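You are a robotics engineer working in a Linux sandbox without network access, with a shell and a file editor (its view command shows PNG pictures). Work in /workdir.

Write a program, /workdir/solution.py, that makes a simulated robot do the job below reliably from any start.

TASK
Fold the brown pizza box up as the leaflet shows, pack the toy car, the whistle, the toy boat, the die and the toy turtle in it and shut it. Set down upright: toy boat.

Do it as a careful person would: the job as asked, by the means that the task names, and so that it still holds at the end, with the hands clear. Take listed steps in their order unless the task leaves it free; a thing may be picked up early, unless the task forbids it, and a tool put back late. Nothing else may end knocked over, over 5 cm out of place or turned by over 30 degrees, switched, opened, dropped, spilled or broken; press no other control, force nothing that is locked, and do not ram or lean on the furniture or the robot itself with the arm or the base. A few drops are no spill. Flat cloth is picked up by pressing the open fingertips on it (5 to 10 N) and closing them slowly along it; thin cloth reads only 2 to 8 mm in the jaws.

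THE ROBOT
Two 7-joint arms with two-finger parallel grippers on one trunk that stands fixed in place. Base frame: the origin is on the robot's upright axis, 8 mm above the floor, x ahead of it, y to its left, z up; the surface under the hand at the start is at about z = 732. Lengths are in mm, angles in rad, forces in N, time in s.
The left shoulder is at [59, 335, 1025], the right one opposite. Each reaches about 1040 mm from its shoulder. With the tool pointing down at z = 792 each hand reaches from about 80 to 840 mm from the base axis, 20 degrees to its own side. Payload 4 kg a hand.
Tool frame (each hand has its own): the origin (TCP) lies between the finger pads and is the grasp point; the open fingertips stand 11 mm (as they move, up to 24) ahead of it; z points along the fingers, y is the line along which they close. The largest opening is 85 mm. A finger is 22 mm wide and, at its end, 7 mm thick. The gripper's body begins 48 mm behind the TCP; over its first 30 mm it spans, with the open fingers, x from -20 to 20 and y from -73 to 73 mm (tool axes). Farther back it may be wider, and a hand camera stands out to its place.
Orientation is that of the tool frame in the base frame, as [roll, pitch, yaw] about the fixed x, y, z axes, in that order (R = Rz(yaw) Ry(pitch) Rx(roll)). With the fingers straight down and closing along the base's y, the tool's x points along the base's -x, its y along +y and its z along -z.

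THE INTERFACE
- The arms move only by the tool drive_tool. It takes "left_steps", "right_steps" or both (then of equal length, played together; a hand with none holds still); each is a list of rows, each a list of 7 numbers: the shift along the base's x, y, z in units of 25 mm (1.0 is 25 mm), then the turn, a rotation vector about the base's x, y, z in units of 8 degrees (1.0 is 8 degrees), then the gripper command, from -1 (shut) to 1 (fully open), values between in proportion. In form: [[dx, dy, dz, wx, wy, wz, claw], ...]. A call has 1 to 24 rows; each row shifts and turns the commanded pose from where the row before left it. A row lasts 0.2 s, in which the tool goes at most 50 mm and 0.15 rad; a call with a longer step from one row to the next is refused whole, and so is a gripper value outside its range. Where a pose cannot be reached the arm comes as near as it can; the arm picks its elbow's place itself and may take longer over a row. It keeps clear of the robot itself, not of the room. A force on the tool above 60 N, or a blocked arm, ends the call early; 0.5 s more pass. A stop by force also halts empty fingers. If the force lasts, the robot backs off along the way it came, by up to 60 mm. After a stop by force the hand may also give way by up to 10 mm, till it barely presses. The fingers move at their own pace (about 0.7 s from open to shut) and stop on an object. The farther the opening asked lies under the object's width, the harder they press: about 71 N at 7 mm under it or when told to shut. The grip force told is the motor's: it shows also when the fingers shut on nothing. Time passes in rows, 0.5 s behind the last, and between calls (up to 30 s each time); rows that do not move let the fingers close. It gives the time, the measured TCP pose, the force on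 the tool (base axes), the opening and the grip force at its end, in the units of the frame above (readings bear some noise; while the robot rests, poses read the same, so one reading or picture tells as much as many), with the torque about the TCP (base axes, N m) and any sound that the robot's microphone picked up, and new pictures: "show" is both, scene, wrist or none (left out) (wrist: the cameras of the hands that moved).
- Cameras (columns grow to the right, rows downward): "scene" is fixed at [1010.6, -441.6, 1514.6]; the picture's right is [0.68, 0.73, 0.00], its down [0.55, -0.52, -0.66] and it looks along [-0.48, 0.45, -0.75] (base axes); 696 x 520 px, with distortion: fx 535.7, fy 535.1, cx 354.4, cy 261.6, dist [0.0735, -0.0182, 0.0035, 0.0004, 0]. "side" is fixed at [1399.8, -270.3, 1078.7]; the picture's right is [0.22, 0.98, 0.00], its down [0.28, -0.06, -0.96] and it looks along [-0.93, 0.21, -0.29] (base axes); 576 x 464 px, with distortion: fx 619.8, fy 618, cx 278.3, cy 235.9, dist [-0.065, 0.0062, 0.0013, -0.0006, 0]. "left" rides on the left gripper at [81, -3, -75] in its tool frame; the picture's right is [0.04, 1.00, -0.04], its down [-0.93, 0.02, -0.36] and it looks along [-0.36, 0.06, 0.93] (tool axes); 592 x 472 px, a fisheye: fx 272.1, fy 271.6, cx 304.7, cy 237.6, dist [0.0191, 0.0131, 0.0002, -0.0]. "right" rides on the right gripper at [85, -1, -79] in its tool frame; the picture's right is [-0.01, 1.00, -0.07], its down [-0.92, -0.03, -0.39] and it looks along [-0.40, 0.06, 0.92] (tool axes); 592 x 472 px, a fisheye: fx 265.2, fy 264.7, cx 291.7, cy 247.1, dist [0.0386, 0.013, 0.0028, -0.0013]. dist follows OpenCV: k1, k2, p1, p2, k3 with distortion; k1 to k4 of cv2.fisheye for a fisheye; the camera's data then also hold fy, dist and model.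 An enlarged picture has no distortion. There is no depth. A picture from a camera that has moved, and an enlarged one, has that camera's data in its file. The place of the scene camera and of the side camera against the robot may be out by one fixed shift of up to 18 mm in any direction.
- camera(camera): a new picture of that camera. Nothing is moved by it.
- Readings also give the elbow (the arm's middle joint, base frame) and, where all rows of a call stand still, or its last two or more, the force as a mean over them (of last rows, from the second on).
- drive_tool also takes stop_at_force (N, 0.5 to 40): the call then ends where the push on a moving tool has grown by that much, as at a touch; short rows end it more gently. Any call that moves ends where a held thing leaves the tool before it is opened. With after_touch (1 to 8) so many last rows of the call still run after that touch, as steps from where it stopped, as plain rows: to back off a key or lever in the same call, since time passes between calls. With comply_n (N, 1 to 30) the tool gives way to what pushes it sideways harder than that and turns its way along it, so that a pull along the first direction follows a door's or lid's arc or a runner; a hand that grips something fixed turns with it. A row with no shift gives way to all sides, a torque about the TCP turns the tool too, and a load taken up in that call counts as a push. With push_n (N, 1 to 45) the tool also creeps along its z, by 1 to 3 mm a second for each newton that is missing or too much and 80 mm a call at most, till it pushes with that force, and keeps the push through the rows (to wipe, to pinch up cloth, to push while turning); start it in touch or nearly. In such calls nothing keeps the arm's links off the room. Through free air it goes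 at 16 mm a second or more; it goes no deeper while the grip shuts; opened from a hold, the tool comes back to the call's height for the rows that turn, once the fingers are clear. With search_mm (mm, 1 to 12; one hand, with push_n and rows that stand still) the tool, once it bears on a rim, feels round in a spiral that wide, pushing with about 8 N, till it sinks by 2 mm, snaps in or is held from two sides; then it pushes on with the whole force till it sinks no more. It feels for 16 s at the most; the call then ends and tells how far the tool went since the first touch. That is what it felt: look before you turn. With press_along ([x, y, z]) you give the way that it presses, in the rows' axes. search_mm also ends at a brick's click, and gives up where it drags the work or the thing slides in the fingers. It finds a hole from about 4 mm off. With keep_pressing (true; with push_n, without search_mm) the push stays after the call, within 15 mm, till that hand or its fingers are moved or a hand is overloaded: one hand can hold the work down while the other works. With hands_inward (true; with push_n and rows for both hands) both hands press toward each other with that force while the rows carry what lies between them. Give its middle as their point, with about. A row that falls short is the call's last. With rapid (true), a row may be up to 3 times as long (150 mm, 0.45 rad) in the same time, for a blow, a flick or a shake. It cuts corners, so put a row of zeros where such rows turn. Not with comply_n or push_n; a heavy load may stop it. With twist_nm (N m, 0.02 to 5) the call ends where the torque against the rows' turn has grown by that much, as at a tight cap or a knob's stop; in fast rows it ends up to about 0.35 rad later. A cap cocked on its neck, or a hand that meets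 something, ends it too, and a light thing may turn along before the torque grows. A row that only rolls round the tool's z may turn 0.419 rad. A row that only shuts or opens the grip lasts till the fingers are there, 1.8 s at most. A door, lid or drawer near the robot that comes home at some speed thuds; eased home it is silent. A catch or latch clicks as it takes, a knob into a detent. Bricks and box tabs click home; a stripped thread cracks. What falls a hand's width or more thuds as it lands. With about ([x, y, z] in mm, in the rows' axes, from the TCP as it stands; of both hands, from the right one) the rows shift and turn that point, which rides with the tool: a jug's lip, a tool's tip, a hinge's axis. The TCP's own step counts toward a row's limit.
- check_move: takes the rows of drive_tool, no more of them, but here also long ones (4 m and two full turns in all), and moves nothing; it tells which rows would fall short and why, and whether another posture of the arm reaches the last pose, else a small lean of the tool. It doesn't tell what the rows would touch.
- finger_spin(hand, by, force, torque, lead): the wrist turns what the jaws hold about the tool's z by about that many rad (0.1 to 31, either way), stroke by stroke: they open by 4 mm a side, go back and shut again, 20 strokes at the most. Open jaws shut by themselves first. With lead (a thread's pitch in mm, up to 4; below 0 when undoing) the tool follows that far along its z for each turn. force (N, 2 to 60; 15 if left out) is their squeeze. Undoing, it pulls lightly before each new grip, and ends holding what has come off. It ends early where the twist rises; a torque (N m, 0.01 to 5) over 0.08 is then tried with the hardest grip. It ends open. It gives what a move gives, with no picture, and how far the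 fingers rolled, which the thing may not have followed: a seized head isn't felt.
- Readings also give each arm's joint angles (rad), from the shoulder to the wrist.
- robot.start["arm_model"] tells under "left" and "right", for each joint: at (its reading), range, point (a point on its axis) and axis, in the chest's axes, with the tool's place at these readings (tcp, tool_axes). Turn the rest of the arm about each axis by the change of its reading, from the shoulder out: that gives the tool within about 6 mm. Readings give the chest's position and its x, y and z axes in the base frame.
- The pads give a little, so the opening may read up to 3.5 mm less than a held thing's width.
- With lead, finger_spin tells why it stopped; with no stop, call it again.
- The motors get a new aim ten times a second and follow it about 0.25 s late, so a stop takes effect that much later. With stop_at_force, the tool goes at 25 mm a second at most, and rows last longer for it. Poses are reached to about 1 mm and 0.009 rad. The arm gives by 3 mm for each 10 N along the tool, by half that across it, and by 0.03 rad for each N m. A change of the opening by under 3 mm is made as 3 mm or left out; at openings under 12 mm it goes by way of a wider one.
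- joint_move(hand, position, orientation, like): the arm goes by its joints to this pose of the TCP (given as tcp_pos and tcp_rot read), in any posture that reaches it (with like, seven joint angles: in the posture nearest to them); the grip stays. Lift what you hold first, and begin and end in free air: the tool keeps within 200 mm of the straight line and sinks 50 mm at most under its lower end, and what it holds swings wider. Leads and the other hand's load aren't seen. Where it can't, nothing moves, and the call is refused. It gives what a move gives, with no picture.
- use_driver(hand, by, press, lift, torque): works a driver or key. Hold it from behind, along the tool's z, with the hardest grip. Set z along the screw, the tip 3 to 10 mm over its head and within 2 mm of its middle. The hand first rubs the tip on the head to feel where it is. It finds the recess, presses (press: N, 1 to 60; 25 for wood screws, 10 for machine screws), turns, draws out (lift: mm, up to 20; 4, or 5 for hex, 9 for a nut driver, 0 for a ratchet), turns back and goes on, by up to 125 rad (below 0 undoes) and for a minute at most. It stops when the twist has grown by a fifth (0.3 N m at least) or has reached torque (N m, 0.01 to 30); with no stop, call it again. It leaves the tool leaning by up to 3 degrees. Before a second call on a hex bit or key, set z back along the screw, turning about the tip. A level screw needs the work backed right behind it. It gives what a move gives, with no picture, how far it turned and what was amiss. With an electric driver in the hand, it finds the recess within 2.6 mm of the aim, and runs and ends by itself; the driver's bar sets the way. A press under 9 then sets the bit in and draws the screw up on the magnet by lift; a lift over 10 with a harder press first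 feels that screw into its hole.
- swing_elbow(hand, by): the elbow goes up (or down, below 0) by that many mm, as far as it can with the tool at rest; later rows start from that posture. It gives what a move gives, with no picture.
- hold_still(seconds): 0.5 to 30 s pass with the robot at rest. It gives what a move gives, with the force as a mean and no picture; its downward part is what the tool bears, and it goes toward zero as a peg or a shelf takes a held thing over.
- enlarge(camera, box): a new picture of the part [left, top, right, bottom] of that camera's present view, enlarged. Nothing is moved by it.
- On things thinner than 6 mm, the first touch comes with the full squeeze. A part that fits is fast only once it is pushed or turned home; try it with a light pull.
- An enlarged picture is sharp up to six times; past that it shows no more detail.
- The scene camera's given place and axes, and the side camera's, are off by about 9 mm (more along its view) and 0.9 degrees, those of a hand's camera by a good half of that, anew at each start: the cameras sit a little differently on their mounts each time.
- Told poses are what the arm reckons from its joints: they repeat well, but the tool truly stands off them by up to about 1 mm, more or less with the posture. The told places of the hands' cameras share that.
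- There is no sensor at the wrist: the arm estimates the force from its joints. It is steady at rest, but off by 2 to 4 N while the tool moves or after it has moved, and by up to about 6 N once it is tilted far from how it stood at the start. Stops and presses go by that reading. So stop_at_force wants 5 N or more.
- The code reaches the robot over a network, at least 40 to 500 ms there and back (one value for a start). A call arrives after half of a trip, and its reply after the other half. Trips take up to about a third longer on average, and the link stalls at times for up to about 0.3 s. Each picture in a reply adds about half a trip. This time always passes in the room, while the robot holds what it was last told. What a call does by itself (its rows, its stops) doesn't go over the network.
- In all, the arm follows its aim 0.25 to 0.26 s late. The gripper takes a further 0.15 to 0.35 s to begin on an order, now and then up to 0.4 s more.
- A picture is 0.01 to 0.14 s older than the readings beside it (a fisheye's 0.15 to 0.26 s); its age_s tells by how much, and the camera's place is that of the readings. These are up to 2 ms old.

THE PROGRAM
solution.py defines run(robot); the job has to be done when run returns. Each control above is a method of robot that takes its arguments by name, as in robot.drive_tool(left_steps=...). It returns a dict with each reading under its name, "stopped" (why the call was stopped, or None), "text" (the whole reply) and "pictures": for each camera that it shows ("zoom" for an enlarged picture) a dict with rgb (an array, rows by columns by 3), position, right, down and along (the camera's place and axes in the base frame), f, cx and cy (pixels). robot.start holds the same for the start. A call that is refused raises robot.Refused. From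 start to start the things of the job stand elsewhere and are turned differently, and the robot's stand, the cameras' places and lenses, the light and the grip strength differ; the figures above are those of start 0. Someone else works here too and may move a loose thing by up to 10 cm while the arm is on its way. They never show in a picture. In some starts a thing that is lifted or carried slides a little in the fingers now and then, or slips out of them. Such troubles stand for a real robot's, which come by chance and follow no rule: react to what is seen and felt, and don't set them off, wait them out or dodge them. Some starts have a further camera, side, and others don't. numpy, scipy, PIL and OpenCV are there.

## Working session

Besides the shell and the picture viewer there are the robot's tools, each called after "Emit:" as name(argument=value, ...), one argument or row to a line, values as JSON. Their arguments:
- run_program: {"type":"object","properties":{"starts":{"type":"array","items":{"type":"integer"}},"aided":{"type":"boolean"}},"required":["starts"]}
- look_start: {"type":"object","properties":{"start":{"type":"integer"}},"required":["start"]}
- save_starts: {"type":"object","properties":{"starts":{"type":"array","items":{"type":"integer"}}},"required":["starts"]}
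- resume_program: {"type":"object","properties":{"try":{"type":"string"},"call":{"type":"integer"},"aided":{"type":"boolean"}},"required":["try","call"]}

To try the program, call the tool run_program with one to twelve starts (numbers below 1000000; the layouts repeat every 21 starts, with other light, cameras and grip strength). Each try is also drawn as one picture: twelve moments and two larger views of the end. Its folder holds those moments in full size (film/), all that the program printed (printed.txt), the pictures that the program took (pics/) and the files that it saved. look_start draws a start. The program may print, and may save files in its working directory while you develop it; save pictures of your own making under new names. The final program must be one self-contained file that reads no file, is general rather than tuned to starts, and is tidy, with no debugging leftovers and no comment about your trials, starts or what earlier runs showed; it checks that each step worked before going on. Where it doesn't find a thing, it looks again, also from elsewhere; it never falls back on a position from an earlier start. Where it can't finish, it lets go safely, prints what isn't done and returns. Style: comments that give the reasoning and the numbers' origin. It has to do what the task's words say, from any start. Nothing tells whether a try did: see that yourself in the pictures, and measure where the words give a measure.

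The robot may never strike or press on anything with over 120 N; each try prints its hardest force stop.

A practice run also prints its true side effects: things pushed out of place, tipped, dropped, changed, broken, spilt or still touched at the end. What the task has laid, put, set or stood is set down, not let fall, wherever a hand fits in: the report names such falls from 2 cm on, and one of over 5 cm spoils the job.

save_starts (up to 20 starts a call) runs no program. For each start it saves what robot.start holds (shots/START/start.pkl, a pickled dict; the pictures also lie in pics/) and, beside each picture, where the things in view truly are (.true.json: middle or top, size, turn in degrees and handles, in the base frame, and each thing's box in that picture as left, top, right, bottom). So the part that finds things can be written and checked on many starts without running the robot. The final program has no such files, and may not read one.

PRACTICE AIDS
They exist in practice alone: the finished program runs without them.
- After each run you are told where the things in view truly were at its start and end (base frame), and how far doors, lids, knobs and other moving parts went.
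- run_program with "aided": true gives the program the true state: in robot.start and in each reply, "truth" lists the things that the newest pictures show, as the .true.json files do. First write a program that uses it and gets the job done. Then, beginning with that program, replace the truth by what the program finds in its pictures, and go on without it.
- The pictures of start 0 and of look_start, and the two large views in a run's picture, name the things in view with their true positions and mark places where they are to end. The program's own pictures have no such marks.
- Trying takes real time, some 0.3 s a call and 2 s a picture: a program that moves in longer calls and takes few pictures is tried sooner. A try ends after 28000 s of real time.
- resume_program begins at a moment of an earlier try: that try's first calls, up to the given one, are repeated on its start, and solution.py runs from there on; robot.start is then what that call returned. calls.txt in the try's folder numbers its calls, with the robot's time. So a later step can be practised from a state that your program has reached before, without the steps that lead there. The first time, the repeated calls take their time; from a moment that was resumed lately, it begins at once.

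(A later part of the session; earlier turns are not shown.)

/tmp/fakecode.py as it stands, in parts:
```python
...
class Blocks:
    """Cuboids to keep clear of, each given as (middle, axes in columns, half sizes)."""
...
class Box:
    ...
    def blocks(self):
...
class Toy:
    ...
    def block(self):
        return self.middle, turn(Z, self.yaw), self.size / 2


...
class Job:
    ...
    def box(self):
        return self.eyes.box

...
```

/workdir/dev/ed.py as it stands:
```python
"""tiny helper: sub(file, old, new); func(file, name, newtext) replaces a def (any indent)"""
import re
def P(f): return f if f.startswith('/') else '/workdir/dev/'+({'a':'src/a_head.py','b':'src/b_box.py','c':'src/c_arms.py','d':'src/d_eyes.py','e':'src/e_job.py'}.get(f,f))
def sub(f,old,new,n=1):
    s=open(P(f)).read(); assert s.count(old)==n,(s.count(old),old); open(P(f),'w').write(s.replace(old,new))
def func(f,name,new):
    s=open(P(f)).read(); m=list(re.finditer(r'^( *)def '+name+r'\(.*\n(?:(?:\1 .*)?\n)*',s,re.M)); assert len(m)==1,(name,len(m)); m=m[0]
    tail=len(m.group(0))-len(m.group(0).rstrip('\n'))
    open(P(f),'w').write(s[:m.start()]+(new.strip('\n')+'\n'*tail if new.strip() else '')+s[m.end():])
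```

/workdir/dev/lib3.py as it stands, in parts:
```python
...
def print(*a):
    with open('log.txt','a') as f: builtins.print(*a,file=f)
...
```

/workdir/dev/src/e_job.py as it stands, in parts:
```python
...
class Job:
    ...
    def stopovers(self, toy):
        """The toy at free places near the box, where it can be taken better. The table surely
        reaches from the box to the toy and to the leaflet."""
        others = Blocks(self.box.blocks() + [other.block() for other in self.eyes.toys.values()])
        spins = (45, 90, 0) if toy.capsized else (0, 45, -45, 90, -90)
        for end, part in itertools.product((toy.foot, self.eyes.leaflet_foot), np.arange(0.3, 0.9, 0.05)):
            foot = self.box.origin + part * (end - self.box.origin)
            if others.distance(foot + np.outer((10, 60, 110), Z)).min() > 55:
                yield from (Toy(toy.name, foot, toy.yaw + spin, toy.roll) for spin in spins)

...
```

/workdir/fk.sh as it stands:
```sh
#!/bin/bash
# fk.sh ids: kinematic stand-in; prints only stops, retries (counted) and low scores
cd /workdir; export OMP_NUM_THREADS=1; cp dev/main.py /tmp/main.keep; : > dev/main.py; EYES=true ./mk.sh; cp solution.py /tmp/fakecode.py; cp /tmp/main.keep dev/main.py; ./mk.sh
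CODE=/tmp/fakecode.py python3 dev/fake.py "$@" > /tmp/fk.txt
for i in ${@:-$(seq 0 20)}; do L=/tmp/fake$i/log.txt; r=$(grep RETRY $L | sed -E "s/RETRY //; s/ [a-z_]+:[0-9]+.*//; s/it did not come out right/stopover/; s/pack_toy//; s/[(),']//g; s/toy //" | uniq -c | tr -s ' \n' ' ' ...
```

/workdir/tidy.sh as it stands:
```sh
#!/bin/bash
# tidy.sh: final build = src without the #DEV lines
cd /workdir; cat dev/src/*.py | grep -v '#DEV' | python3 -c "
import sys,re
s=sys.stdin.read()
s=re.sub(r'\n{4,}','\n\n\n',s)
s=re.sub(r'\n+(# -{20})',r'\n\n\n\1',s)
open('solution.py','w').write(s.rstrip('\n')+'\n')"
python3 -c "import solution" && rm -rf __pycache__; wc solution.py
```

```bash
cd /workdir; for i in 507 514 519 1017; do echo == $i; grep -E "^TOYS|BOX" /tmp/fake$i/log.txt | cut -c1-330 | head -2; grep -E "RETRY|why|grasp|drag_cl" /tmp/fake$i/log.txt | sed -E 's/err .*oF \[[^]]*\]//; s/ +/ /g' | cut -c1-170 | grep -m1 -B5 "RETRY.*clear way"; done; export OMP_NUM_THREADS=1; (cat /tmp/src_tidy_3/*.py dev/debug.py dev/layouts_const.py; echo Eyes=TrueEyes) > /tmp/old.py; CODE=/tmp/old.py python3 dev/fake.py 507 514 519 1017 >/dev/null; for i in 507 514 519 1017; do echo old $i $(grep -c RETRY /tmp/fake$i/log.txt) $(grep -c STOPPED /tmp/fake$i/log.txt); done
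```

```text
== 507
TOYS {'toy car': (array([541.3,  54.8]), 215), 'whistle': (array([319.6,  79.6]), 81), 'toy boat': (array([409.9,  44.1]), 320), 'die': (array([657.7,  34.4]), 179), 'toy turtle': (array([833.7,  45.1]), 165)}
 why 0 work fing=2@1 /13 travel fing=8@26 /27 arm /40
 [196] drag_clear<take_toy r [184.1 170.1 85. ] g 0 [ 0.5 0.8 -0.6 1.5 0.5 1. 1.9]
 plan drag_clear<take_toy right score 16 rank 3 rows 24 swing 0 cpu 0.1
 [197] drag_clear<take_toy r [184.1 170.1 33. ] g 0 [ 0.5 0.9 -0.6 1.6 0.6 0.9 1.9]
 [198] drag_clear<take_toy r [168.6 185.6 85. ] g 0 [ 0.4 0.7 -0.6 1.6 0.5 0.9 1.9]
RETRY pack_toy ('toy boat',) the right hand has no clear way pack_toy:2037 > take_toy:2017
== 514
TOYS {'toy car': (array([422.6,  93.1]), 282), 'whistle': (array([419.1, -20.5]), 232), 'toy boat': (array([635.6,  98.4]), 217), 'die': (array([695.4,  56.7]), 134), 'toy turtle': (array([561. , 105.6]), 168)}
 plan grasp boat right inf score 20 cpu 0
 [210] drag_clear<take_toy r [231. -54.9 88. ] g 0 [ 0.3 1.2 -1. 0.8 0.8 1.2 0.6]
 plan drag_clear<take_toy right score 13 rank 7 rows 24 swing 0 cpu 0.2
 [211] drag_clear<take_toy r [231. -54.9 36. ] g 0 [ 0.3 1.3 -1. 0.9 0.8 1.1 0.6]
 [212] drag_clear<take_toy r [209.8 -49.2 88. ] g 0 [ 0.2 1.2 -1. 0.9 0.8 1.1 0.6]
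RETRY pack_toy ('toy boat',) the right hand has no clear way pack_toy:2037 > take_toy:2017
== 519
TOYS {'toy car': (array([ 332.3, -124.6]), 184), 'whistle': (array([501. ,  42.9]), 23), 'toy boat': (array([850. ,  62.2]), 195), 'die': (array([790.5,  12.8]), 126), 'toy turtle': (array([696.8,  39.5]), 212)}
 plan grasp boat right inf score 20 cpu 0
 [231] drag_clear<take_toy r [199.8 2. 85.5] g 0 [ 0.4 1. -0.5 1. 0.4 1.2 2.3]
 plan drag_clear<take_toy right score 14 rank 5 rows 36 swing 0 cpu 0.2
 [232] drag_clear<take_toy r [199.8 2. 33.5] g 0 [ 0.4 1. -0.5 1.1 0.4 1.1 2.3]
 [233] drag_clear<take_toy r [188.8 21. 85.5] g 0 [ 0.4 0.9 -0.5 1.1 0.4 1.2 2.3]
RETRY pack_toy ('toy boat',) the right hand has no clear way pack_toy:2037 > take_toy:2017
== 1017
BOX [ 568.7 -140.5  731. ] -115.90317568308404 [600. 100. 731.]
TOYS {'toy car': (array([937.5,  69.5]), 150), 'whistle': (array([468.5,  48.5]), 290), 'toy boat': (array([812. ,  21.7]), 197), 'die': (array([924.6,  -6.3]), 321), 'toy turtle': (array([356.9,  76. ]), 115)}
 plan grasp car right inf score 20 cpu 0
 [172] drag_clear<take_toy r [ 229.6 -360.1 88.2] g 0 [ 0.4 1.4 0.1 0.5 -0.3 0.5 1.4]
 plan drag_clear<take_toy right score 4 rank 9 rows 24 swing 3 cpu 0.9
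 [173] drag_clear<take_toy r [ 229.6 -360.1 36.2] g 0 [ 0.4 1.4 0. 0.5 -0.3 0.4 1.4]
 [174] drag_clear<take_toy r [ 218.6 -341. 88.2] g 0 [ 0.4 1.3 0. 0.7 -0.3 0.3 1.4]
RETRY pack_toy ('toy car',) the right hand has no clear way pack_toy:2037 > take_toy:2017
old 507 3 0
old 514 2 0
old 519 3 0
old 1017 12 1
```

```bash
cd /workdir/dev && python3 - <<'E'
from ed import *
sub('e','''        others = Blocks(self.box.blocks() + [other.block() for other in self.eyes.toys.values()])
''','''        others = Blocks(self.box.blocks()
                        + [other.block() for other in self.eyes.toys.values() if other.name != toy.name])
''')
E
cd /workdir; time timeout 400 ./fk.sh $(seq 500 520) 0 9 1020; export OMP_NUM_THREADS=1; timeout 170 python3 dev/t31.py /workdir/dev/src 0 1 4 8 12 17
```

```text
500: 2 boat stopover | 501: 1 boat stopover | 502: 1 boat stopover | 503: 2 boat stopover | 504: 1 boat stopover | 505: 1 boat stopover | 506: 1 boat stopover | 507: 1 boat stopover | 508: 1 boat stopover | 509: 2 boat stopover | 510: 1 boat stopover | 511: 2 boat stopover | 512: 1 boat stopover | 513: 2 boat stopover | 514: 2 boat stopover | 515: 1 boat stopover | 516: 1 boat stopover | 517: 2 boat stopover | 518: 1 boat stopover | 519: 3 boat stopover | 520: 1 boat stopover | 1020: 1 turtle stopover | 
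4 trials; stopped 0 retries 1 put back 0 [] dragged 1
real	1m46.168s
user	3m21.127s
sys	0m0.406s
```

```bash
cd /workdir; ./tidy.sh; cp solution.py /tmp/solution_tidy_4.py; rm -rf /tmp/src_tidy_4; cp -r dev/src /tmp/src_tidy_4; diff /tmp/solution_tidy_3.py solution.py; grep -nE "DEV|log\(|open\(|truth|pickle" solution.py; python3 -m pyflakes solution.py 2>&1 | head; python3 -c "print(7350%21)"
```

```text
  2206  14391 113968 solution.py
1202c1202,1203
<         self.arms.shift(hand, -70 * axes[:, 2] - unit(wrist) * max(0, np.linalg.norm(wrist) - 728), step=20)
---
>         within = unit(wrist) * np.clip(np.linalg.norm(wrist), 262, 728)
>         self.arms.shift(hand, -70 * axes[:, 2] + within - wrist, step=20)
1237,1242c1238,1246
<         for hand in sorted(HANDS, key=lambda either: -arms.tip(either)[2]):
<             try:
<                 self.park(hand)
<             except NoWay:   # it stands too near something for any way to count as clear
<                 arms.shift(hand, 30 * Z + 60 * unit(arms.chains[hand].shoulder - arms.tip(hand)), stop_at_force=15)
<                 self.park(hand)
---
>         waiting = sorted(HANDS, key=lambda either: -arms.tip(either)[2])
>         for hand in 2 * waiting:   # twice round, as one arm may be in the other's way
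>             with contextlib.suppress(NoWay):
>                 if hand in waiting:
>                     self.park(hand)
>                     waiting.remove(hand)
>         for hand in waiting:   # it stands too near something for any way to count as clear
>             arms.shift(hand, 30 * Z + 60 * unit(arms.chains[hand].shoulder - arms.tip(hand)), stop_at_force=15)
>             self.park(hand)
1866c1870
<         cannot be set down in the box counts as 40 degrees more of lean. Holds that right a capsized
---
>         can only be set down at a stopover counts as 40 degrees more of lean. Holds that right a capsized
1890,1891c1894,1895
<             if width * abs(axes[2, 1]) < 13 and self.arms.fits(hand, [above, astride], things) and (
<                     indirect or any(self.settings(hand, toy.gripped(axes), grip, self.goals))):
---
>             if width * abs(axes[2, 1]) < 13 and self.arms.fits(hand, [above, astride], things) and any(
>                     self.settings(hand, toy.gripped(axes), grip, self.stopovers if indirect else self.goals)):
1925,1926c1929,1931
<         others = Blocks(self.box.blocks() + [other.block() for other in self.eyes.toys.values()])
<         spins = (45, 90, 0) if toy.capsized else (0, 45, -45)
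---
>         others = Blocks(self.box.blocks()
>                         + [other.block() for other in self.eyes.toys.values() if other.name != toy.name])
>         spins = (45, 90, 0) if toy.capsized else (0, 45, -45, 90, -90)
1962,1963c1967,1968
<         """Pull a toy that no finger fits beside into the open, with some 8 N on its top. The box
<         would come along with a toy that lies in it, so it is held."""
---
>         """Pull a toy that no finger gets beside into the open, with some 8 N on its top; or nearer,
>         if it has 40 mm of room. The box would come along with a toy that lies in it, so it is held."""
1969,1970d1973
<         pull = max((22 * towards(X, Y, angle) for angle in range(0, 360, 15)),
<                    key=lambda way: near.distance(ends + way).min() + near.distance(ends + way / 2).min())
1972a1976,1980
>         def gain(way):
>             return sum(min(40, *near.distance(ends + part * way)) for part in (0.5, 1)) + way @ home / 50
> 
>         pull = max((22 * towards(X, Y, angle) for angle in range(0, 360, 15)), key=gain)
> 
1980c1988
<         choices = itertools.product((0, 15, 30, 42), (unit(pull), home), range(0, 360, 90), (0, 0.25))
---
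>         choices = itertools.product((0, 15, 30, 42, 50), (unit(pull), home), range(0, 360, 90), (0, 0.25))
1987c1995,1996
<         """Pick a toy up, with a last look from right above it. Gives the hand, and the toy as it stood."""
---
>         """Pick a toy up, with a last look from right above it: it may have been moved meanwhile, even
>         under the lid. Gives the hand, and the toy as it stood."""
1990a2000
>             self.stand_box(self.uncovering(name))
662:        self.logs = cv2.GaussianBlur(np.log(data['rgb'].astype(np.float32) + 20), (0, 0), 0.8)
python3.13: No module named pyflakes
0
```

Emit:
run_program(
  starts=[7350,7352,7353,7355,7358,7359,7361,7363,7364,7365,7369,7370],
)

```text
start 7350: the program ran to its end; ended at 1031 s after 510 calls; force stops 0; side effects: none; picture: runs/084_start7350/film.png
truly, at the start (base frame, mm): brown pizza box middle [591.0, -122.0, 734.0], turned -78.0 degrees; toy car middle [408.0, 23.0, 744.0], turned -171.0 degrees; brown pizza box inside top [593.0, -121.0, 735.0], turned -78.0 degrees; whistle middle [519.0, 70.0, 741.0], turned 77.0 degrees; toy boat middle [868.0, 29.0, 747.0], turned -173.0 degrees; die middle [858.0, 90.0, 744.0], turned -82.0 degrees; toy turtle middle [662.0, 74.0, 742.0], turned 25.0 degrees; brown pizza box right front ear middle [510.0, -242.0, 734.0], turned to -0.0 degrees (shut 90.0, open 0.0); brown pizza box front wall middle [491.0, -142.0, 734.0], turned to -0.0 degrees (shut 90.0, open 0.0); brown pizza box wall top middle [468.0, -147.0, 734.0], turned to 0.0 degrees (shut 90.0, open 0.0); brown pizza box inner wall middle [445.0, -152.0, 734.0], turned to 0.0 degrees (shut 90.0, open 0.0); brown pizza box right side middle [612.0, -222.0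, 734.0], turned to 0.0 degrees (shut 90.0, open 0.0); brown pizza box left front ear middle [469.0, -43.0, 734.0], turned to -0.0 degrees (shut 90.0, open 0.0); brown pizza box left side middle [571.0, -22.0, 734.0], turned to 0.0 degrees (shut 90.0, open 0.0); brown pizza box right back ear middle [712.0, -201.0, 734.0], turned to 0.0 degrees (shut 90.0, open 0.0); brown pizza box back wall middle [692.0, -101.0, 734.0], turned to -0.0 degrees (shut 90.0, open 0.0)
truly, at the end (base frame, mm): brown pizza box middle [587.0, -133.0, 734.0], turned 90.0 degrees; toy car middle [541.0, -89.0, 747.0], turned 179.0 degrees; brown pizza box inside top [585.0, -133.0, 735.0], turned 90.0 degrees; whistle middle [619.0, -90.0, 744.0], turned -1.0 degrees; toy boat middle [544.0, -168.0, 750.0], turned 91.0 degrees; die middle [591.0, -123.0, 747.0], turned 0.0 degrees; toy turtle middle [619.0, -169.0, 745.0], turned -3.0 degrees; brown pizza box left back ear middle [508.0, -190.0, 754.0], turned to 89.3 degrees (shut 90.0, open 0.0); box leaflet middle [669.0, 223.0, 865.0], turned -2.0 degrees; brown pizza box left side middle [586.0, -214.0, 754.0], turned to 89.8 degrees (shut 90.0, open 0.0); brown pizza box left lid wing middle [581.0, -209.0, 756.0], turned to 90.1 degrees (shut 90.0, open 0.0); folded orange t-shirt middle [537.0, 466.0, 763.0], turned 89.0 degrees; brown pizza box back wall middle [504.0, -132.0, 754.0], turned to 87.1 degrees (shut 90.0, open 0.0); brown pizza box lid middle [579.0, -133.0, 771.0], turned to 95.4 degrees (shut 90.0, open 0.0); folded orange t-shirt middle [527.0, 462.0, 742.0], turned 87.0 degrees; brown pizza box left front ear middle [665.0, -189.0, 754.0], turned to 89.5 degrees (shut 90.0, open 0.0)
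truly, parts that move: brown pizza box right front ear turns from 90 (shut) to 0 (open) degrees: -0 at the start, -26.9 to 152.2 on the way, 89.5 at the end; brown pizza box front wall turns from 90 (shut) to 0 (open) degrees: -0 at the start, -0 to 90.8 on the way, 89.3 at the end; brown pizza box wall top turns from 90 (shut) to 0 (open) degrees: 0 at the start, 0 to 94.5 on the way, 85.5 at the end; brown pizza box inner wall turns from 90 (shut) to 0 (open) degrees: 0 at the start, 0 to 108.8 on the way, 93.4 at the end; brown pizza box right side turns from 90 (shut) to 0 (open) degrees: 0 at the start, 0 to 145.6 on the way, 89.7 at the end; brown pizza box left front ear turns from 90 (shut) to 0 (open) degrees: -0 at the start, -19 to 152.6 on the way, 89.5 at the end; brown pizza box left side turns from 90 (shut) to 0 (open) degrees: 0 at the start, 0 to 142.7 on the way, 89.8 at the end; brown pizza box right back ear turns from 90 (shut) to 0 (open) degrees: 0 at the start, -26.9 to 154.9 on the way, 89.3 at the end

start 7352: the program ran to its end; ended at 891 s after 512 calls; force stops 0; side effects: none; picture: runs/084_start7352/film.png
truly, at the start (base frame, mm): brown pizza box middle [552.0, -69.0, 739.0], turned 99.0 degrees; toy car middle [439.0, 135.0, 748.0], turned -165.0 degrees; brown pizza box inside top [550.0, -70.0, 740.0], turned 99.0 degrees; whistle middle [284.0, 96.0, 747.0], turned 132.0 degrees; toy boat middle [618.0, 138.0, 752.0], turned 17.0 degrees; die middle [347.0, 74.0, 750.0], turned -146.0 degrees; toy turtle middle [690.0, 159.0, 747.0], turned -110.0 degrees; box leaflet middle [551.0, 313.0, 870.0], turned 7.0 degrees; brown pizza box left back ear middle [468.0, -186.0, 739.0], turned to 0.0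 degrees (shut 90.0, open 0.0); brown pizza box right side middle [536.0, 31.0, 739.0], turned to 0.0 degrees (shut 90.0, open 0.0); brown pizza box left side middle [568.0, -170.0, 739.0], turned to -0.0 degrees (shut 90.0, open 0.0); brown pizza box right back ear middle [436.0, 15.0, 739.0], turned to 0.0 degrees (shut 90.0, open 0.0); brown pizza box back wall middle [451.0, -85.0, 739.0], turned to -0.0 degrees (shut 90.0, open 0.0); brown pizza box right front ear middle [639.0, 48.0, 739.0], turned to -0.0 degrees (shut 90.0, open 0.0); brown pizza box left lid wing middle [367.0, -193.0, 739.0], turned to 0.0 degrees (shut 90.0, open 0.0); brown pizza box left front ear middle [671.0, -154.0, 739.0], turned to -0.0 degrees (shut 90.0, open 0.0)
truly, at the end (base frame, mm): brown pizza box middle [588.0, -85.0, 739.0], turned 90.0 degrees; toy car middle [541.0, -47.0, 751.0], turned -179.0 degrees; brown pizza box inside top [586.0, -85.0, 740.0], turned 90.0 degrees; whistle middle [616.0, -44.0, 750.0], turned 180.0 degrees; toy boat middle [545.0, -126.0, 755.0], turned 1.0 degrees; die middle [581.0, -84.0, 753.0], turned -90.0 degrees; toy turtle middle [619.0, -125.0, 750.0], turned -177.0 degrees; box leaflet middle [551.0, 313.0, 870.0], turned 7.0 degrees; brown pizza box left back ear middle [510.0, -144.0, 759.0], turned to 89.3 degrees (shut 90.0, open 0.0); brown pizza box left side middle [588.0, -167.0, 759.0], turned to 89.4 degrees (shut 90.0, open 0.0); brown pizza box left lid wing middle [584.0, -161.0, 762.0], turned to 93.6 degrees (shut 90.0, open 0.0); folded orange t-shirt middle [380.0, 539.0, 768.0], turned 96.0 degrees; brown pizza box back wall middle [505.0, -86.0, 759.0], turned to 87.1 degrees (shut 90.0, open 0.0); folded orange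 t-shirt middle [371.0, 534.0, 747.0], turned 94.0 degrees; brown pizza box lid middle [581.0, -85.0, 777.0], turned to 94.7 degrees (shut 90.0, open 0.0); brown pizza box left front ear middle [667.0, -140.0, 759.0], turned to 89.5 degrees (shut 90.0, open 0.0)
truly, parts that move: brown pizza box left back ear turns from 90 (shut) to 0 (open) degrees: 0 at the start, -18.1 to 157.9 on the way, 89.3 at the end; brown pizza box right side turns from 90 (shut) to 0 (open) degrees: 0 at the start, 0 to 140.5 on the way, 89.8 at the end; brown pizza box left side turns from 90 (shut) to 0 (open) degrees: -0 at the start, -0 to 142.4 on the way, 89.4 at the end; brown pizza box right back ear turns from 90 (shut) to 0 (open) degrees: 0 at the start, -12.9 to 156.1 on the way, 89.3 at the end; brown pizza box back wall turns from 90 (shut) to 0 (open) degrees: -0 at the start, -1.6 to 90.5 on the way, 87.1 at the end; brown pizza box right front ear turns from 90 (shut) to 0 (open) degrees: -0 at the start, -13 to 150.9 on the way, 89.5 at the end; brown pizza box left lid wing turns from 90 (shut) to 0 (open) degrees: 0 at the start, 0 to 161.4 on the way, 93.6 at the end; brown pizza box left front ear turns from 90 (shut) to 0 (open) degrees: -0 at the start, -18.1 to 152.2 on the way, 89.5 at the end

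start 7353: the program ran to its end; ended at 1090 s after 565 calls; force stops 0; side effects: none; picture: runs/084_start7353/film.png
truly, at the start (base frame, mm): brown pizza box middle [528.0, -80.0, 750.0], turned -105.0 degrees; toy car middle [490.0, 95.0, 760.0], turned -154.0 degrees; brown pizza box inside top [530.0, -80.0, 752.0], turned -105.0 degrees; whistle middle [646.0, 83.0, 758.0], turned 57.0 degrees; toy boat middle [911.0, -16.0, 764.0], turned 14.0 degrees; die middle [598.0, 99.0, 760.0], turned 92.0 degrees; toy turtle middle [738.0, 46.0, 758.0], turned 178.0 degrees; box leaflet middle [691.0, 227.0, 881.0], turned -6.0 degrees; brown pizza box right side middle [502.0, -179.0, 750.0], turned to 0.0 degrees (shut 90.0, open 0.0); brown pizza box right back ear middle [601.0, -204.0, 750.0], turned to 0.0 degrees (shut 90.0, open 0.0); brown pizza box right front ear middle [402.0, -152.0, 750.0], turned to -0.0 degrees (shut 90.0, open 0.0); brown pizza box left front ear middle [453.0, 45.0, 750.0], turned to -0.0 degrees (shut 90.0, open 0.0); brown pizza box left side middle [554.0, 19.0, 750.0], turned to 0.0 degrees (shut 90.0, open 0.0); brown pizza box back wall middle [627.0, -106.0, 750.0], turned to -0.0 degrees (shut 90.0, open 0.0); brown pizza box front wall middle [429.0, -54.0, 750.0], turned to -0.0 degrees (shut 90.0, open 0.0); brown pizza box wall top middle [406.0, -48.0, 750.0], turned to 0.0 degrees (shut 90.0, open 0.0)
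truly, at the end (base frame, mm): brown pizza box middle [602.0, -91.0, 750.0], turned 89.0 degrees; toy car middle [557.0, -53.0, 763.0], turned 179.0 degrees; brown pizza box inside top [600.0, -91.0, 752.0], turned 89.0 degrees; whistle middle [647.0, -65.0, 761.0], turned -88.0 degrees; toy boat middle [553.0, -128.0, 767.0], turned -91.0 degrees; die middle [596.0, -87.0, 763.0], turned 89.0 degrees; toy turtle middle [635.0, -129.0, 761.0], turned -175.0 degrees; brown pizza box left back ear middle [523.0, -148.0, 771.0], turned to 89.3 degrees (shut 90.0, open 0.0); brown pizza box left side middle [601.0, -172.0, 771.0], turned to 89.6 degrees (shut 90.0, open 0.0); brown pizza box left lid wing middle [596.0, -166.0, 774.0], turned to 96.0 degrees (shut 90.0, open 0.0); box leaflet middle [691.0, 227.0, 881.0], turned -6.0 degrees; folded orange t-shirt middle [563.0, 477.0, 780.0], turned 86.0 degrees; folded orange t-shirt middle [553.0, 474.0, 759.0], turned 83.0 degrees; brown pizza box back wall middle [519.0, -90.0, 771.0], turned to 87.0 degrees (shut 90.0, open 0.0); brown pizza box lid middle [595.0, -91.0, 789.0], turned to 94.5 degrees (shut 90.0, open 0.0); brown pizza box left front ear middle [680.0, -148.0, 771.0], turned to 89.5 degrees (shut 90.0, open 0.0)
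truly, parts that move: brown pizza box right side turns from 90 (shut) to 0 (open) degrees: 0 at the start, 0 to 145.5 on the way, 89.6 at the end; brown pizza box right back ear turns from 90 (shut) to 0 (open) degrees: 0 at the start, -26.8 to 158.2 on the way, 89.3 at the end; brown pizza box right front ear turns from 90 (shut) to 0 (open) degrees: -0 at the start, -26.8 to 154.1 on the way, 89.5 at the end; brown pizza box left front ear turns from 90 (shut) to 0 (open) degrees: -0 at the start, -18 to 150.6 on the way, 89.5 at the end; brown pizza box left side turns from 90 (shut) to 0 (open) degrees: 0 at the start, 0 to 142.3 on the way, 89.6 at the end; brown pizza box back wall turns from 90 (shut) to 0 (open) degrees: -0 at the start, -1.4 to 90.1 on the way, 87 at the end; brown pizza box front wall turns from 90 (shut) to 0 (open) degrees: -0 at the start, -0 to 90.7 on the way, 89.3 at the end; brown pizza box wall top turns from 90 (shut) to 0 (open) degrees: 0 at the start, 0 to 94.4 on the way, 84.5 at the end

start 7355: the program ran to its end; ended at 907 s after 544 calls; force stops 0; side effects: none; picture: runs/084_start7355/film.png
truly, at the start (base frame, mm): brown pizza box middle [468.0, -203.0, 732.0], turned -84.0 degrees; toy car middle [454.0, -9.0, 741.0], turned 2.0 degrees; brown pizza box inside top [469.0, -203.0, 734.0], turned -84.0 degrees; whistle middle [342.0, -9.0, 740.0], turned -40.0 degrees; toy boat middle [597.0, -15.0, 745.0], turned 54.0 degrees; die middle [840.0, -137.0, 743.0], turned 82.0 degrees; toy turtle middle [740.0, -20.0, 740.0], turned 75.0 degrees; box leaflet middle [628.0, 134.0, 864.0], turned -1.0 degrees; brown pizza box right side middle [478.0, -304.0, 732.0], turned to 0.0 degrees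 (shut 90.0, open 0.0); brown pizza box right back ear middle [579.0, -294.0, 732.0], turned to 0.0 degrees (shut 90.0, open 0.0); folded orange t-shirt middle [494.0, 376.0, 762.0], turned 90.0 degrees; brown pizza box right front ear middle [375.0, -315.0, 732.0], turned to -0.0 degrees (shut 90.0, open 0.0); brown pizza box left back ear middle [558.0, -91.0, 732.0], turned to 0.0 degrees (shut 90.0, open 0.0); folded orange t-shirt middle [483.0, 372.0, 741.0], turned 87.0 degrees; brown pizza box left side middle [457.0, -101.0, 732.0], turned to 0.0 degrees (shut 90.0, open 0.0); brown pizza box left lid wing middle [659.0, -90.0, 732.0], turned to 0.0 degrees (shut 90.0, open 0.0)
truly, at the end (base frame, mm): brown pizza box middle [563.0, -218.0, 732.0], turned 91.0 degrees; toy car middle [515.0, -177.0, 744.0], turned 3.0 degrees; brown pizza box inside top [561.0, -218.0, 734.0], turned 91.0 degrees; whistle middle [521.0, -260.0, 743.0], turned 1.0 degrees; toy boat middle [590.0, -176.0, 748.0], turned -178.0 degrees; die middle [555.0, -215.0, 746.0], turned 1.0 degrees; toy turtle middle [596.0, -259.0, 743.0], turned -1.0 degrees; box leaflet middle [628.0, 134.0, 864.0], turned -1.0 degrees; brown pizza box left lid wing middle [559.0, -295.0, 755.0], turned to 87.4 degrees (shut 90.0, open 0.0); brown pizza box left back ear middle [485.0, -277.0, 753.0], turned to 89.3 degrees (shut 90.0, open 0.0); brown pizza box left side middle [564.0, -299.0, 753.0], turned to 89.9 degrees (shut 90.0, open 0.0); folded orange t-shirt middle [494.0, 376.0, 762.0], turned 90.0 degrees; folded orange t-shirt middle [483.0, 372.0, 741.0], turned 87.0 degrees; brown pizza box back wall middle [480.0, -219.0, 753.0], turned to 87.0 degrees (shut 90.0, open 0.0);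 brown pizza box lid middle [556.0, -218.0, 771.0], turned to 94.7 degrees (shut 90.0, open 0.0); brown pizza box left front ear middle [642.0, -272.0, 753.0], turned to 89.5 degrees (shut 90.0, open 0.0)
truly, parts that move: brown pizza box right side turns from 90 (shut) to 0 (open) degrees: 0 at the start, 0 to 146.3 on the way, 89.6 at the end; brown pizza box right back ear turns from 90 (shut) to 0 (open) degrees: 0 at the start, -27.9 to 158.5 on the way, 89.3 at the end; brown pizza box right front ear turns from 90 (shut) to 0 (open) degrees: -0 at the start, -27.9 to 151.9 on the way, 89.5 at the end; brown pizza box left back ear turns from 90 (shut) to 0 (open) degrees: 0 at the start, -22 to 157.8 on the way, 89.3 at the end; brown pizza box left side turns from 90 (shut) to 0 (open) degrees: 0 at the start, 0 to 143.8 on the way, 89.9 at the end; brown pizza box left lid wing turns from 90 (shut) to 0 (open) degrees: 0 at the start, 0 to 156.3 on the way, 87.4 at the end; brown pizza box back wall turns from 90 (shut) to 0 (open) degrees: -0 at the start, -1.4 to 90.4 on the way, 87 at the end; brown pizza box front wall turns from 90 (shut) to 0 (open) degrees: -0 at the start, -0 to 90.8 on the way, 89.3 at the end

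start 7358: the program ran to its end; ended at 948 s after 608 calls; force stops 1, the hardest at 60 N; side effects: none; picture: runs/084_start7358/film.png
truly, at the start (base frame, mm): brown pizza box middle [544.0, -66.0, 742.0], turned 106.0 degrees; toy car middle [341.0, 80.0, 752.0], turned -85.0 degrees; brown pizza box inside top [543.0, -67.0, 744.0], turned 106.0 degrees; whistle middle [834.0, -15.0, 750.0], turned 14.0 degrees; toy boat middle [738.0, 102.0, 754.0], turned -169.0 degrees; die middle [765.0, -60.0, 752.0], turned 90.0 degrees; toy turtle middle [505.0, 74.0, 751.0], turned -162.0 degrees; box leaflet middle [646.0, 259.0, 873.0], turned 5.0 degrees; brown pizza box left back ear middle [476.0, -193.0, 742.0], turned to 0.0 degrees (shut 90.0, open 0.0); brown pizza box left side middle [573.0, -164.0, 742.0], turned to 0.0 degrees (shut 90.0, open 0.0); brown pizza box left lid wing middle [377.0, -212.0, 742.0], turned to 0.0 degrees (shut 90.0, open 0.0); brown pizza box back wall middle [446.0, -95.0, 742.0], turned to -0.0 degrees (shut 90.0, open 0.0); brown pizza box left front ear middle [673.0, -135.0, 742.0], turned to -0.0 degrees (shut 90.0, open 0.0); brown pizza box right side middle [516.0, 32.0, 742.0], turned to 0.0 degrees (shut 90.0, open 0.0); brown pizza box lid middle [353.0, -123.0, 742.0], turned to -0.0 degrees (shut 90.0, open 0.0); brown pizza box right front ear middle [615.0, 61.0, 742.0], turned to -0.0 degrees (shut 90.0, open 0.0)
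truly, at the end (base frame, mm): brown pizza box middle [589.0, -94.0, 742.0], turned 89.0 degrees; toy car middle [541.0, -57.0, 755.0], turned -180.0 degrees; brown pizza box inside top [587.0, -94.0, 744.0], turned 89.0 degrees; whistle middle [611.0, -66.0, 753.0], turned -11.0 degrees; toy boat middle [544.0, -137.0, 757.0], turned -180.0 degrees; die middle [571.0, -104.0, 755.0], turned 0.0 degrees; toy turtle middle [618.0, -137.0, 754.0], turned -178.0 degrees; box leaflet middle [646.0, 259.0, 873.0], turned 5.0 degrees; brown pizza box left back ear middle [510.0, -152.0, 763.0], turned to 89.5 degrees (shut 90.0, open 0.0); brown pizza box left side middle [588.0, -176.0, 763.0], turned to 89.2 degrees (shut 90.0, open 0.0); brown pizza box left lid wing middle [585.0, -170.0, 765.0], turned to 93.2 degrees (shut 90.0, open 0.0); folded orange t-shirt middle [459.0, 472.0, 772.0], turned 97.0 degrees; folded orange t-shirt middle [450.0, 467.0, 751.0], turned 94.0 degrees; brown pizza box back wall middle [507.0, -94.0, 763.0], turned to 89.8 degrees (shut 90.0, open 0.0); brown pizza box lid middle [584.0, -94.0, 781.0], turned to 92.0 degrees (shut 90.0, open 0.0)
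truly, parts that move: brown pizza box left back ear turns from 90 (shut) to 0 (open) degrees: 0 at the start, -26.4 to 157.1 on the way, 89.5 at the end; brown pizza box left side turns from 90 (shut) to 0 (open) degrees: 0 at the start, 0 to 145.4 on the way, 89.2 at the end; brown pizza box left lid wing turns from 90 (shut) to 0 (open) degrees: 0 at the start, -0.7 to 159.4 on the way, 93.2 at the end; brown pizza box back wall turns from 90 (shut) to 0 (open) degrees: -0 at the start, -1.6 to 90.5 on the way, 89.8 at the end; brown pizza box left front ear turns from 90 (shut) to 0 (open) degrees: -0 at the start, -26.4 to 152.6 on the way, 89.5 at the end; brown pizza box right side turns from 90 (shut) to 0 (open) degrees: 0 at the start, 0 to 144 on the way, 90.2 at the end; brown pizza box lid turns from 90 (shut) to 0 (open) degrees: -0 at the start, -1.1 to 92 on the way, 92 at the end; brown pizza box right front ear turns from 90 (shut) to 0 (open) degrees: -0 at the start, -22.5 to 148.6 on the way, 89.5 at the end

start 7359: the program ran to its end; ended at 814 s after 512 calls; force stops 0; side effects: none; picture: runs/084_start7359/film.png
truly, at the start (base frame, mm): brown pizza box middle [548.0, -139.0, 739.0], turned -84.0 degrees; toy car middle [450.0, 31.0, 747.0], turned 111.0 degrees; brown pizza box inside top [550.0, -139.0, 740.0], turned -84.0 degrees; whistle middle [377.0, -18.0, 746.0], turned -125.0 degrees; toy boat middle [692.0, 43.0, 750.0], turned -147.0 degrees; die middle [863.0, 49.0, 749.0], turned -60.0 degrees; toy turtle middle [889.0, -131.0, 747.0], turned -10.0 degrees; box leaflet middle [603.0, 185.0, 870.0], turned 3.0 degrees; brown pizza box right side middle [558.0, -241.0, 739.0], turned to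 0.0 degrees (shut 90.0, open 0.0); brown pizza box right front ear middle [455.0, -251.0, 739.0], turned to -0.0 degrees (shut 90.0, open 0.0); brown pizza box front wall middle [446.0, -149.0, 739.0], turned to -0.0 degrees (shut 90.0, open 0.0); brown pizza box wall top middle [423.0, -152.0, 739.0], turned to 0.0 degrees (shut 90.0, open 0.0); brown pizza box inner wall middle [399.0, -154.0, 739.0], turned to 0.0 degrees (shut 90.0, open 0.0); brown pizza box right back ear middle [659.0, -230.0, 739.0], turned to 0.0 degrees (shut 90.0, open 0.0); brown pizza box back wall middle [650.0, -129.0, 739.0], turned to -0.0 degrees (shut 90.0, open 0.0); brown pizza box left side middle [538.0, -37.0, 739.0], turned to 0.0 degrees (shut 90.0, open 0.0)
truly, at the end (base frame, mm): brown pizza box middle [584.0, -151.0, 739.0], turned 90.0 degrees; toy car middle [539.0, -189.0, 750.0], turned -180.0 degrees; brown pizza box inside top [582.0, -151.0, 740.0], turned 90.0 degrees; whistle middle [541.0, -109.0, 749.0], turned -179.0 degrees; toy boat middle [614.0, -119.0, 753.0], turned -178.0 degrees; die middle [569.0, -153.0, 752.0], turned 0.0 degrees; toy turtle middle [616.0, -180.0, 750.0], turned -2.0 degrees; box leaflet middle [603.0, 185.0, 870.0], turned 3.0 degrees; brown pizza box left back ear middle [506.0, -209.0, 759.0], turned to 89.3 degrees (shut 90.0, open 0.0); folded orange t-shirt middle [464.0, 409.0, 768.0], turned 94.0 degrees; brown pizza box left side middle [584.0, -232.0, 759.0], turned to 89.8 degrees (shut 90.0, open 0.0); brown pizza box left lid wing middle [579.0, -227.0, 761.0], turned to 93.9 degrees (shut 90.0, open 0.0); folded orange t-shirt middle [454.0, 404.0, 747.0], turned 91.0 degrees; brown pizza box back wall middle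 [501.0, -151.0, 759.0], turned to 87.1 degrees (shut 90.0, open 0.0); brown pizza box lid middle [576.0, -151.0, 776.0], turned to 95.3 degrees (shut 90.0, open 0.0); brown pizza box left front ear middle [662.0, -206.0, 759.0], turned to 89.5 degrees (shut 90.0, open 0.0)
truly, parts that move: brown pizza box right side turns from 90 (shut) to 0 (open) degrees: 0 at the start, 0 to 144.8 on the way, 89.7 at the end; brown pizza box right front ear turns from 90 (shut) to 0 (open) degrees: -0 at the start, -24.7 to 152 on the way, 89.5 at the end; brown pizza box front wall turns from 90 (shut) to 0 (open) degrees: -0 at the start, -0 to 90.8 on the way, 89.3 at the end; brown pizza box wall top turns from 90 (shut) to 0 (open) degrees: 0 at the start, 0 to 94.2 on the way, 83.4 at the end; brown pizza box inner wall turns from 90 (shut) to 0 (open) degrees: 0 at the start, 0 to 109.8 on the way, 95.5 at the end; brown pizza box right back ear turns from 90 (shut) to 0 (open) degrees: 0 at the start, -24.7 to 155.3 on the way, 89.3 at the end; brown pizza box back wall turns from 90 (shut) to 0 (open) degrees: -0 at the start, -1.4 to 90.6 on the way, 87.1 at the end; brown pizza box left side turns from 90 (shut) to 0 (open) degrees: 0 at the start, 0 to 138.8 on the way, 89.8 at the end

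start 7361: the program ran to its end; ended at 1022 s after 579 calls; force stops 0; side effects: none; picture: runs/084_start7361/film.png
truly, at the start (base frame, mm): brown pizza box middle [601.0, -168.0, 740.0], turned 94.0 degrees; toy car middle [314.0, -14.0, 749.0], turned 123.0 degrees; brown pizza box inside top [600.0, -168.0, 741.0], turned 94.0 degrees; whistle middle [515.0, 1.0, 747.0], turned 0.0 degrees; toy boat middle [792.0, -68.0, 752.0], turned -107.0 degrees; die middle [827.0, -126.0, 750.0], turned -22.0 degrees; toy turtle middle [367.0, 9.0, 747.0], turned 174.0 degrees; brown pizza box left back ear middle [507.0, -276.0, 740.0], turned to 0.0 degrees (shut 90.0, open 0.0); brown pizza box left lid wing middle [406.0, -273.0, 740.0], turned to 0.0 degrees (shut 90.0, open 0.0); brown pizza box back wall middle [499.0, -175.0, 740.0], turned to -0.0 degrees (shut 90.0, open 0.0); box leaflet middle [622.0, 125.0, 871.0], turned -7.0 degrees; brown pizza box lid middle [403.0, -181.0, 740.0], turned to 0.0 degrees (shut 90.0, open 0.0); brown pizza box left side middle [608.0, -270.0, 740.0], turned to 0.0 degrees (shut 90.0, open 0.0); brown pizza box right back ear middle [494.0, -73.0, 740.0], turned to 0.0 degrees (shut 90.0, open 0.0); brown pizza box lid flap middle [310.0, -187.0, 740.0], turned to 0.0 degrees (shut 90.0, open 0.0); brown pizza box right lid wing middle [394.0, -89.0, 740.0], turned to 0.0 degrees (shut 90.0, open 0.0)
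truly, at the end (base frame, mm): brown pizza box middle [561.0, -208.0, 740.0], turned 90.0 degrees; toy car middle [514.0, -166.0, 752.0], turned 180.0 degrees; brown pizza box inside top [560.0, -208.0, 741.0], turned 90.0 degrees; whistle middle [590.0, -164.0, 750.0], turned -4.0 degrees; toy boat middle [591.0, -239.0, 755.0], turned -180.0 degrees; die middle [554.0, -205.0, 753.0], turned -91.0 degrees; toy turtle middle [514.0, -247.0, 750.0], turned 178.0 degrees; box leaflet middle [622.0, 125.0, 871.0], turned -7.0 degrees; brown pizza box left side middle [561.0, -290.0, 760.0], turned to 89.4 degrees (shut 90.0, open 0.0); brown pizza box left lid wing middle [556.0, -284.0, 763.0], turned to 92.1 degrees (shut 90.0, open 0.0); brown pizza box left back ear middle [483.0, -266.0, 760.0], turned to 89.4 degrees (shut 90.0, open 0.0); folded orange t-shirt middle [512.0, 380.0, 769.0], turned 84.0 degrees; brown pizza box back wall middle [479.0, -207.0, 760.0], turned to 87.0 degrees (shut 90.0, open 0.0); folded orange t-shirt middle [502.0, 377.0, 748.0], turned 82.0 degrees; brown pizza box left front ear middle [639.0, -264.0, 760.0], turned to 89.5 degrees (shut 90.0, open 0.0); brown pizza box lid middle [554.0, -208.0, 778.0], turned to 94.5 degrees (shut 90.0, open 0.0)
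truly, parts that move: brown pizza box left back ear turns from 90 (shut) to 0 (open) degrees: 0 at the start, -5.1 to 157.7 on the way, 89.4 at the end; brown pizza box left lid wing turns from 90 (shut) to 0 (open) degrees: 0 at the start, 0 to 161.9 on the way, 92.1 at the end; brown pizza box back wall turns from 90 (shut) to 0 (open) degrees: -0 at the start, -1.7 to 90.6 on the way, 87 at the end; brown pizza box lid turns from 90 (shut) to 0 (open) degrees: 0 at the start, -1.3 to 94.5 on the way, 94.5 at the end; brown pizza box left side turns from 90 (shut) to 0 (open) degrees: 0 at the start, 0 to 136.8 on the way, 89.4 at the end; brown pizza box right back ear turns from 90 (shut) to 0 (open) degrees: 0 at the start, -12.4 to 158.5 on the way, 89.3 at the end; brown pizza box lid flap turns from 90 (shut) to 0 (open) degrees: 0 at the start, -1.2 to 123.7 on the way, 85 at the end; brown pizza box right lid wing turns from 90 (shut) to 0 (open) degrees: 0 at the start, 0 to 156.8 on the way, 88.2 at the end

start 7363: the program ran to its end; ended at 368 s after 239 calls; force stops 0; side effects: none; picture: runs/084_start7363/film.png
truly, at the start (base frame, mm): brown pizza box middle [568.0, -135.0, 740.0], turned -62.0 degrees; toy car middle [459.0, 4.0, 750.0], turned -21.0 degrees; brown pizza box inside top [569.0, -134.0, 742.0], turned -62.0 degrees; whistle middle [337.0, -33.0, 748.0], turned -134.0 degrees; toy boat middle [854.0, 75.0, 753.0], turned 43.0 degrees; die middle [668.0, 110.0, 752.0], turned -169.0 degrees; toy turtle middle [886.0, 31.0, 748.0], turned -19.0 degrees; box leaflet middle [592.0, 229.0, 871.0], turned 7.0 degrees; brown pizza box right front ear middle [524.0, -274.0, 740.0], turned to -0.0 degrees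 (shut 90.0, open 0.0); brown pizza box wall top middle [456.0, -194.0, 740.0], turned to 0.0 degrees (shut 90.0, open 0.0); brown pizza box front wall middle [478.0, -183.0, 740.0], turned to -0.0 degrees (shut 90.0, open 0.0); brown pizza box inner wall middle [436.0, -205.0, 740.0], turned to 0.0 degrees (shut 90.0, open 0.0); brown pizza box right side middle [616.0, -225.0, 740.0], turned to 0.0 degrees (shut 90.0, open 0.0); brown pizza box left front ear middle [428.0, -94.0, 740.0], turned to -0.0 degrees (shut 90.0, open 0.0); brown pizza box left side middle [519.0, -45.0, 740.0], turned to 0.0 degrees (shut 90.0, open 0.0); brown pizza box left back ear middle [609.0, 3.0, 740.0], turned to 0.0 degrees (shut 90.0, open 0.0)
truly, at the end (base frame, mm): brown pizza box middle [598.0, -130.0, 740.0], turned -66.0 degrees; toy car middle [459.0, 4.0, 750.0], turned -21.0 degrees; brown pizza box inside top [599.0, -129.0, 742.0], turned -66.0 degrees; whistle middle [337.0, -33.0, 748.0], turned -134.0 degrees; toy boat middle [853.0, 77.0, 753.0], turned 40.0 degrees; die middle [668.0, 110.0, 752.0], turned -169.0 degrees; toy turtle middle [948.0, 58.0, 748.0], turned -29.0 degrees; box leaflet middle [592.0, 229.0, 871.0], turned 7.0 degrees; brown pizza box right front ear middle [546.0, -216.0, 763.0], turned to 81.5 degrees (shut 90.0, open 0.0); brown pizza box inner wall middle [501.0, -173.0, 788.0], turned to 25.2 degrees (shut 90.0, open 0.0); brown pizza box wall top middle [492.0, -177.0, 767.0], turned to 57.2 degrees (shut 90.0, open 0.0); folded orange t-shirt middle [425.0, 450.0, 770.0], turned 98.0 degrees; brown pizza box front wall middle [507.0, -170.0, 752.0], turned to 34.4 degrees (shut 90.0, open 0.0); folded orange t-shirt middle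 [416.0, 444.0, 749.0], turned 95.0 degrees; brown pizza box right side middle [631.0, -206.0, 761.0], turned to 85.6 degrees (shut 90.0, open 0.0); brown pizza box left front ear middle [490.0, -107.0, 767.0], turned to 65.3 degrees (shut 90.0, open 0.0)
truly, parts that move: brown pizza box right front ear turns from 90 (shut) to 0 (open) degrees: -0 at the start, -26.8 to 150.3 on the way, 81.5 at the end; brown pizza box wall top turns from 90 (shut) to 0 (open) degrees: 0 at the start, 0 to 98.5 on the way, 57.2 at the end; brown pizza box front wall turns from 90 (shut) to 0 (open) degrees: -0 at the start, -0 to 90.6 on the way, 34.4 at the end; brown pizza box inner wall turns from 90 (shut) to 0 (open) degrees: 0 at the start, 0 to 59.5 on the way, 25.2 at the end; brown pizza box right side turns from 90 (shut) to 0 (open) degrees: 0 at the start, 0 to 145.6 on the way, 85.6 at the end; brown pizza box left front ear turns from 90 (shut) to 0 (open) degrees: -0 at the start, -18.2 to 152.2 on the way, 65.3 at the end; brown pizza box left side turns from 90 (shut) to 0 (open) degrees: 0 at the start, 0 to 142.4 on the way, 72.9 at the end; brown pizza box left back ear turns from 90 (shut) to 0 (open) degrees: 0 at the start, -18.1 to 156.6 on the way, 90.2 at the end
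Stopped, as the box is not to be seen. Not done: folding back wall, flap and wings; packing the toy car; packing the whistle; packing the toy boat; packing the die; packing the toy turtle; getting every toy into the box; shutting the lid

start 7364: the program ran to its end; ended at 968 s after 586 calls; force stops 0; side effects: none; picture: runs/084_start7364/film.png
truly, at the start (base frame, mm): brown pizza box middle [635.0, -112.0, 732.0], turned -135.0 degrees; toy car middle [436.0, 84.0, 741.0], turned -156.0 degrees; brown pizza box inside top [637.0, -113.0, 733.0], turned -135.0 degrees; whistle middle [434.0, -15.0, 740.0], turned 35.0 degrees; toy boat middle [642.0, 99.0, 745.0], turned -47.0 degrees; die middle [712.0, 69.0, 742.0], turned 39.0 degrees; toy turtle middle [547.0, 86.0, 741.0], turned -79.0 degrees; brown pizza box right side middle [563.0, -184.0, 732.0], turned to 0.0 degrees (shut 90.0, open 0.0); brown pizza box right front ear middle [490.0, -110.0, 732.0], turned to -0.0 degrees (shut 90.0, open 0.0); brown pizza box right back ear middle [635.0, -256.0, 732.0], turned to 0.0 degrees (shut 90.0, open 0.0); brown pizza box front wall middle [563.0, -39.0, 732.0], turned to -0.0 degrees (shut 90.0, open 0.0); box leaflet middle [685.0, 232.0, 863.0], turned -6.0 degrees; brown pizza box wall top middle [546.0, -22.0, 732.0], turned to -0.0 degrees (shut 90.0, open 0.0); brown pizza box inner wall middle [530.0, -5.0, 732.0], turned to 0.0 degrees (shut 90.0, open 0.0); brown pizza box back wall middle [707.0, -184.0, 732.0], turned to -0.0 degrees (shut 90.0, open 0.0); brown pizza box right lid wing middle [712.0, -320.0, 732.0], turned to 0.0 degrees (shut 90.0, open 0.0)
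truly, at the end (base frame, mm): brown pizza box middle [587.0, -119.0, 732.0], turned 90.0 degrees; toy car middle [543.0, -82.0, 744.0], turned -179.0 degrees; brown pizza box inside top [586.0, -119.0, 733.0], turned 90.0 degrees; whistle middle [544.0, -160.0, 743.0], turned -1.0 degrees; toy boat middle [612.0, -76.0, 748.0], turned 1.0 degrees; die middle [581.0, -116.0, 745.0], turned 91.0 degrees; toy turtle middle [623.0, -153.0, 744.0], turned 2.0 degrees; brown pizza box left back ear middle [509.0, -178.0, 752.0], turned to 89.3 degrees (shut 90.0, open 0.0); brown pizza box left lid wing middle [583.0, -197.0, 755.0], turned to 88.7 degrees (shut 90.0, open 0.0); brown pizza box left side middle [588.0, -201.0, 752.0], turned to 89.9 degrees (shut 90.0, open 0.0); box leaflet middle [685.0, 232.0, 863.0], turned -6.0 degrees; brown pizza box back wall middle [505.0, -120.0, 752.0], turned to 87.0 degrees (shut 90.0, open 0.0); folded orange t-shirt middle [553.0, 480.0, 761.0], turned 86.0 degrees; brown pizza box lid middle [580.0, -119.0, 771.0], turned to 94.6 degrees (shut 90.0, open 0.0); brown pizza box left front ear middle [666.0, -175.0, 752.0], turned to 89.5 degrees (shut 90.0, open 0.0); folded orange t-shirt middle [542.0, 477.0, 740.0], turned 83.0 degrees
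truly, parts that move: brown pizza box right side turns from 90 (shut) to 0 (open) degrees: 0 at the start, 0 to 144.2 on the way, 89.6 at the end; brown pizza box right front ear turns from 90 (shut) to 0 (open) degrees: -0 at the start, -23.1 to 150.5 on the way, 89.5 at the end; brown pizza box right back ear turns from 90 (shut) to 0 (open) degrees: 0 at the start, -23.1 to 156.5 on the way, 89.3 at the end; brown pizza box front wall turns from 90 (shut) to 0 (open) degrees: -0 at the start, -0 to 90.8 on the way, 89.3 at the end; brown pizza box wall top turns from 90 (shut) to 0 (open) degrees: -0 at the start, -0 to 94.2 on the way, 84 at the end; brown pizza box inner wall turns from 90 (shut) to 0 (open) degrees: 0 at the start, 0 to 108.9 on the way, 94.9 at the end; brown pizza box back wall turns from 90 (shut) to 0 (open) degrees: -0 at the start, -1.4 to 90.3 on the way, 87 at the end; brown pizza box right lid wing turns from 90 (shut) to 0 (open) degrees: 0 at the start, 0 to 157.1 on the way, 92.3 at the end

start 7365: the program ran to its end; ended at 894 s after 546 calls; force stops 0; side effects: none; picture: runs/084_start7365/film.png
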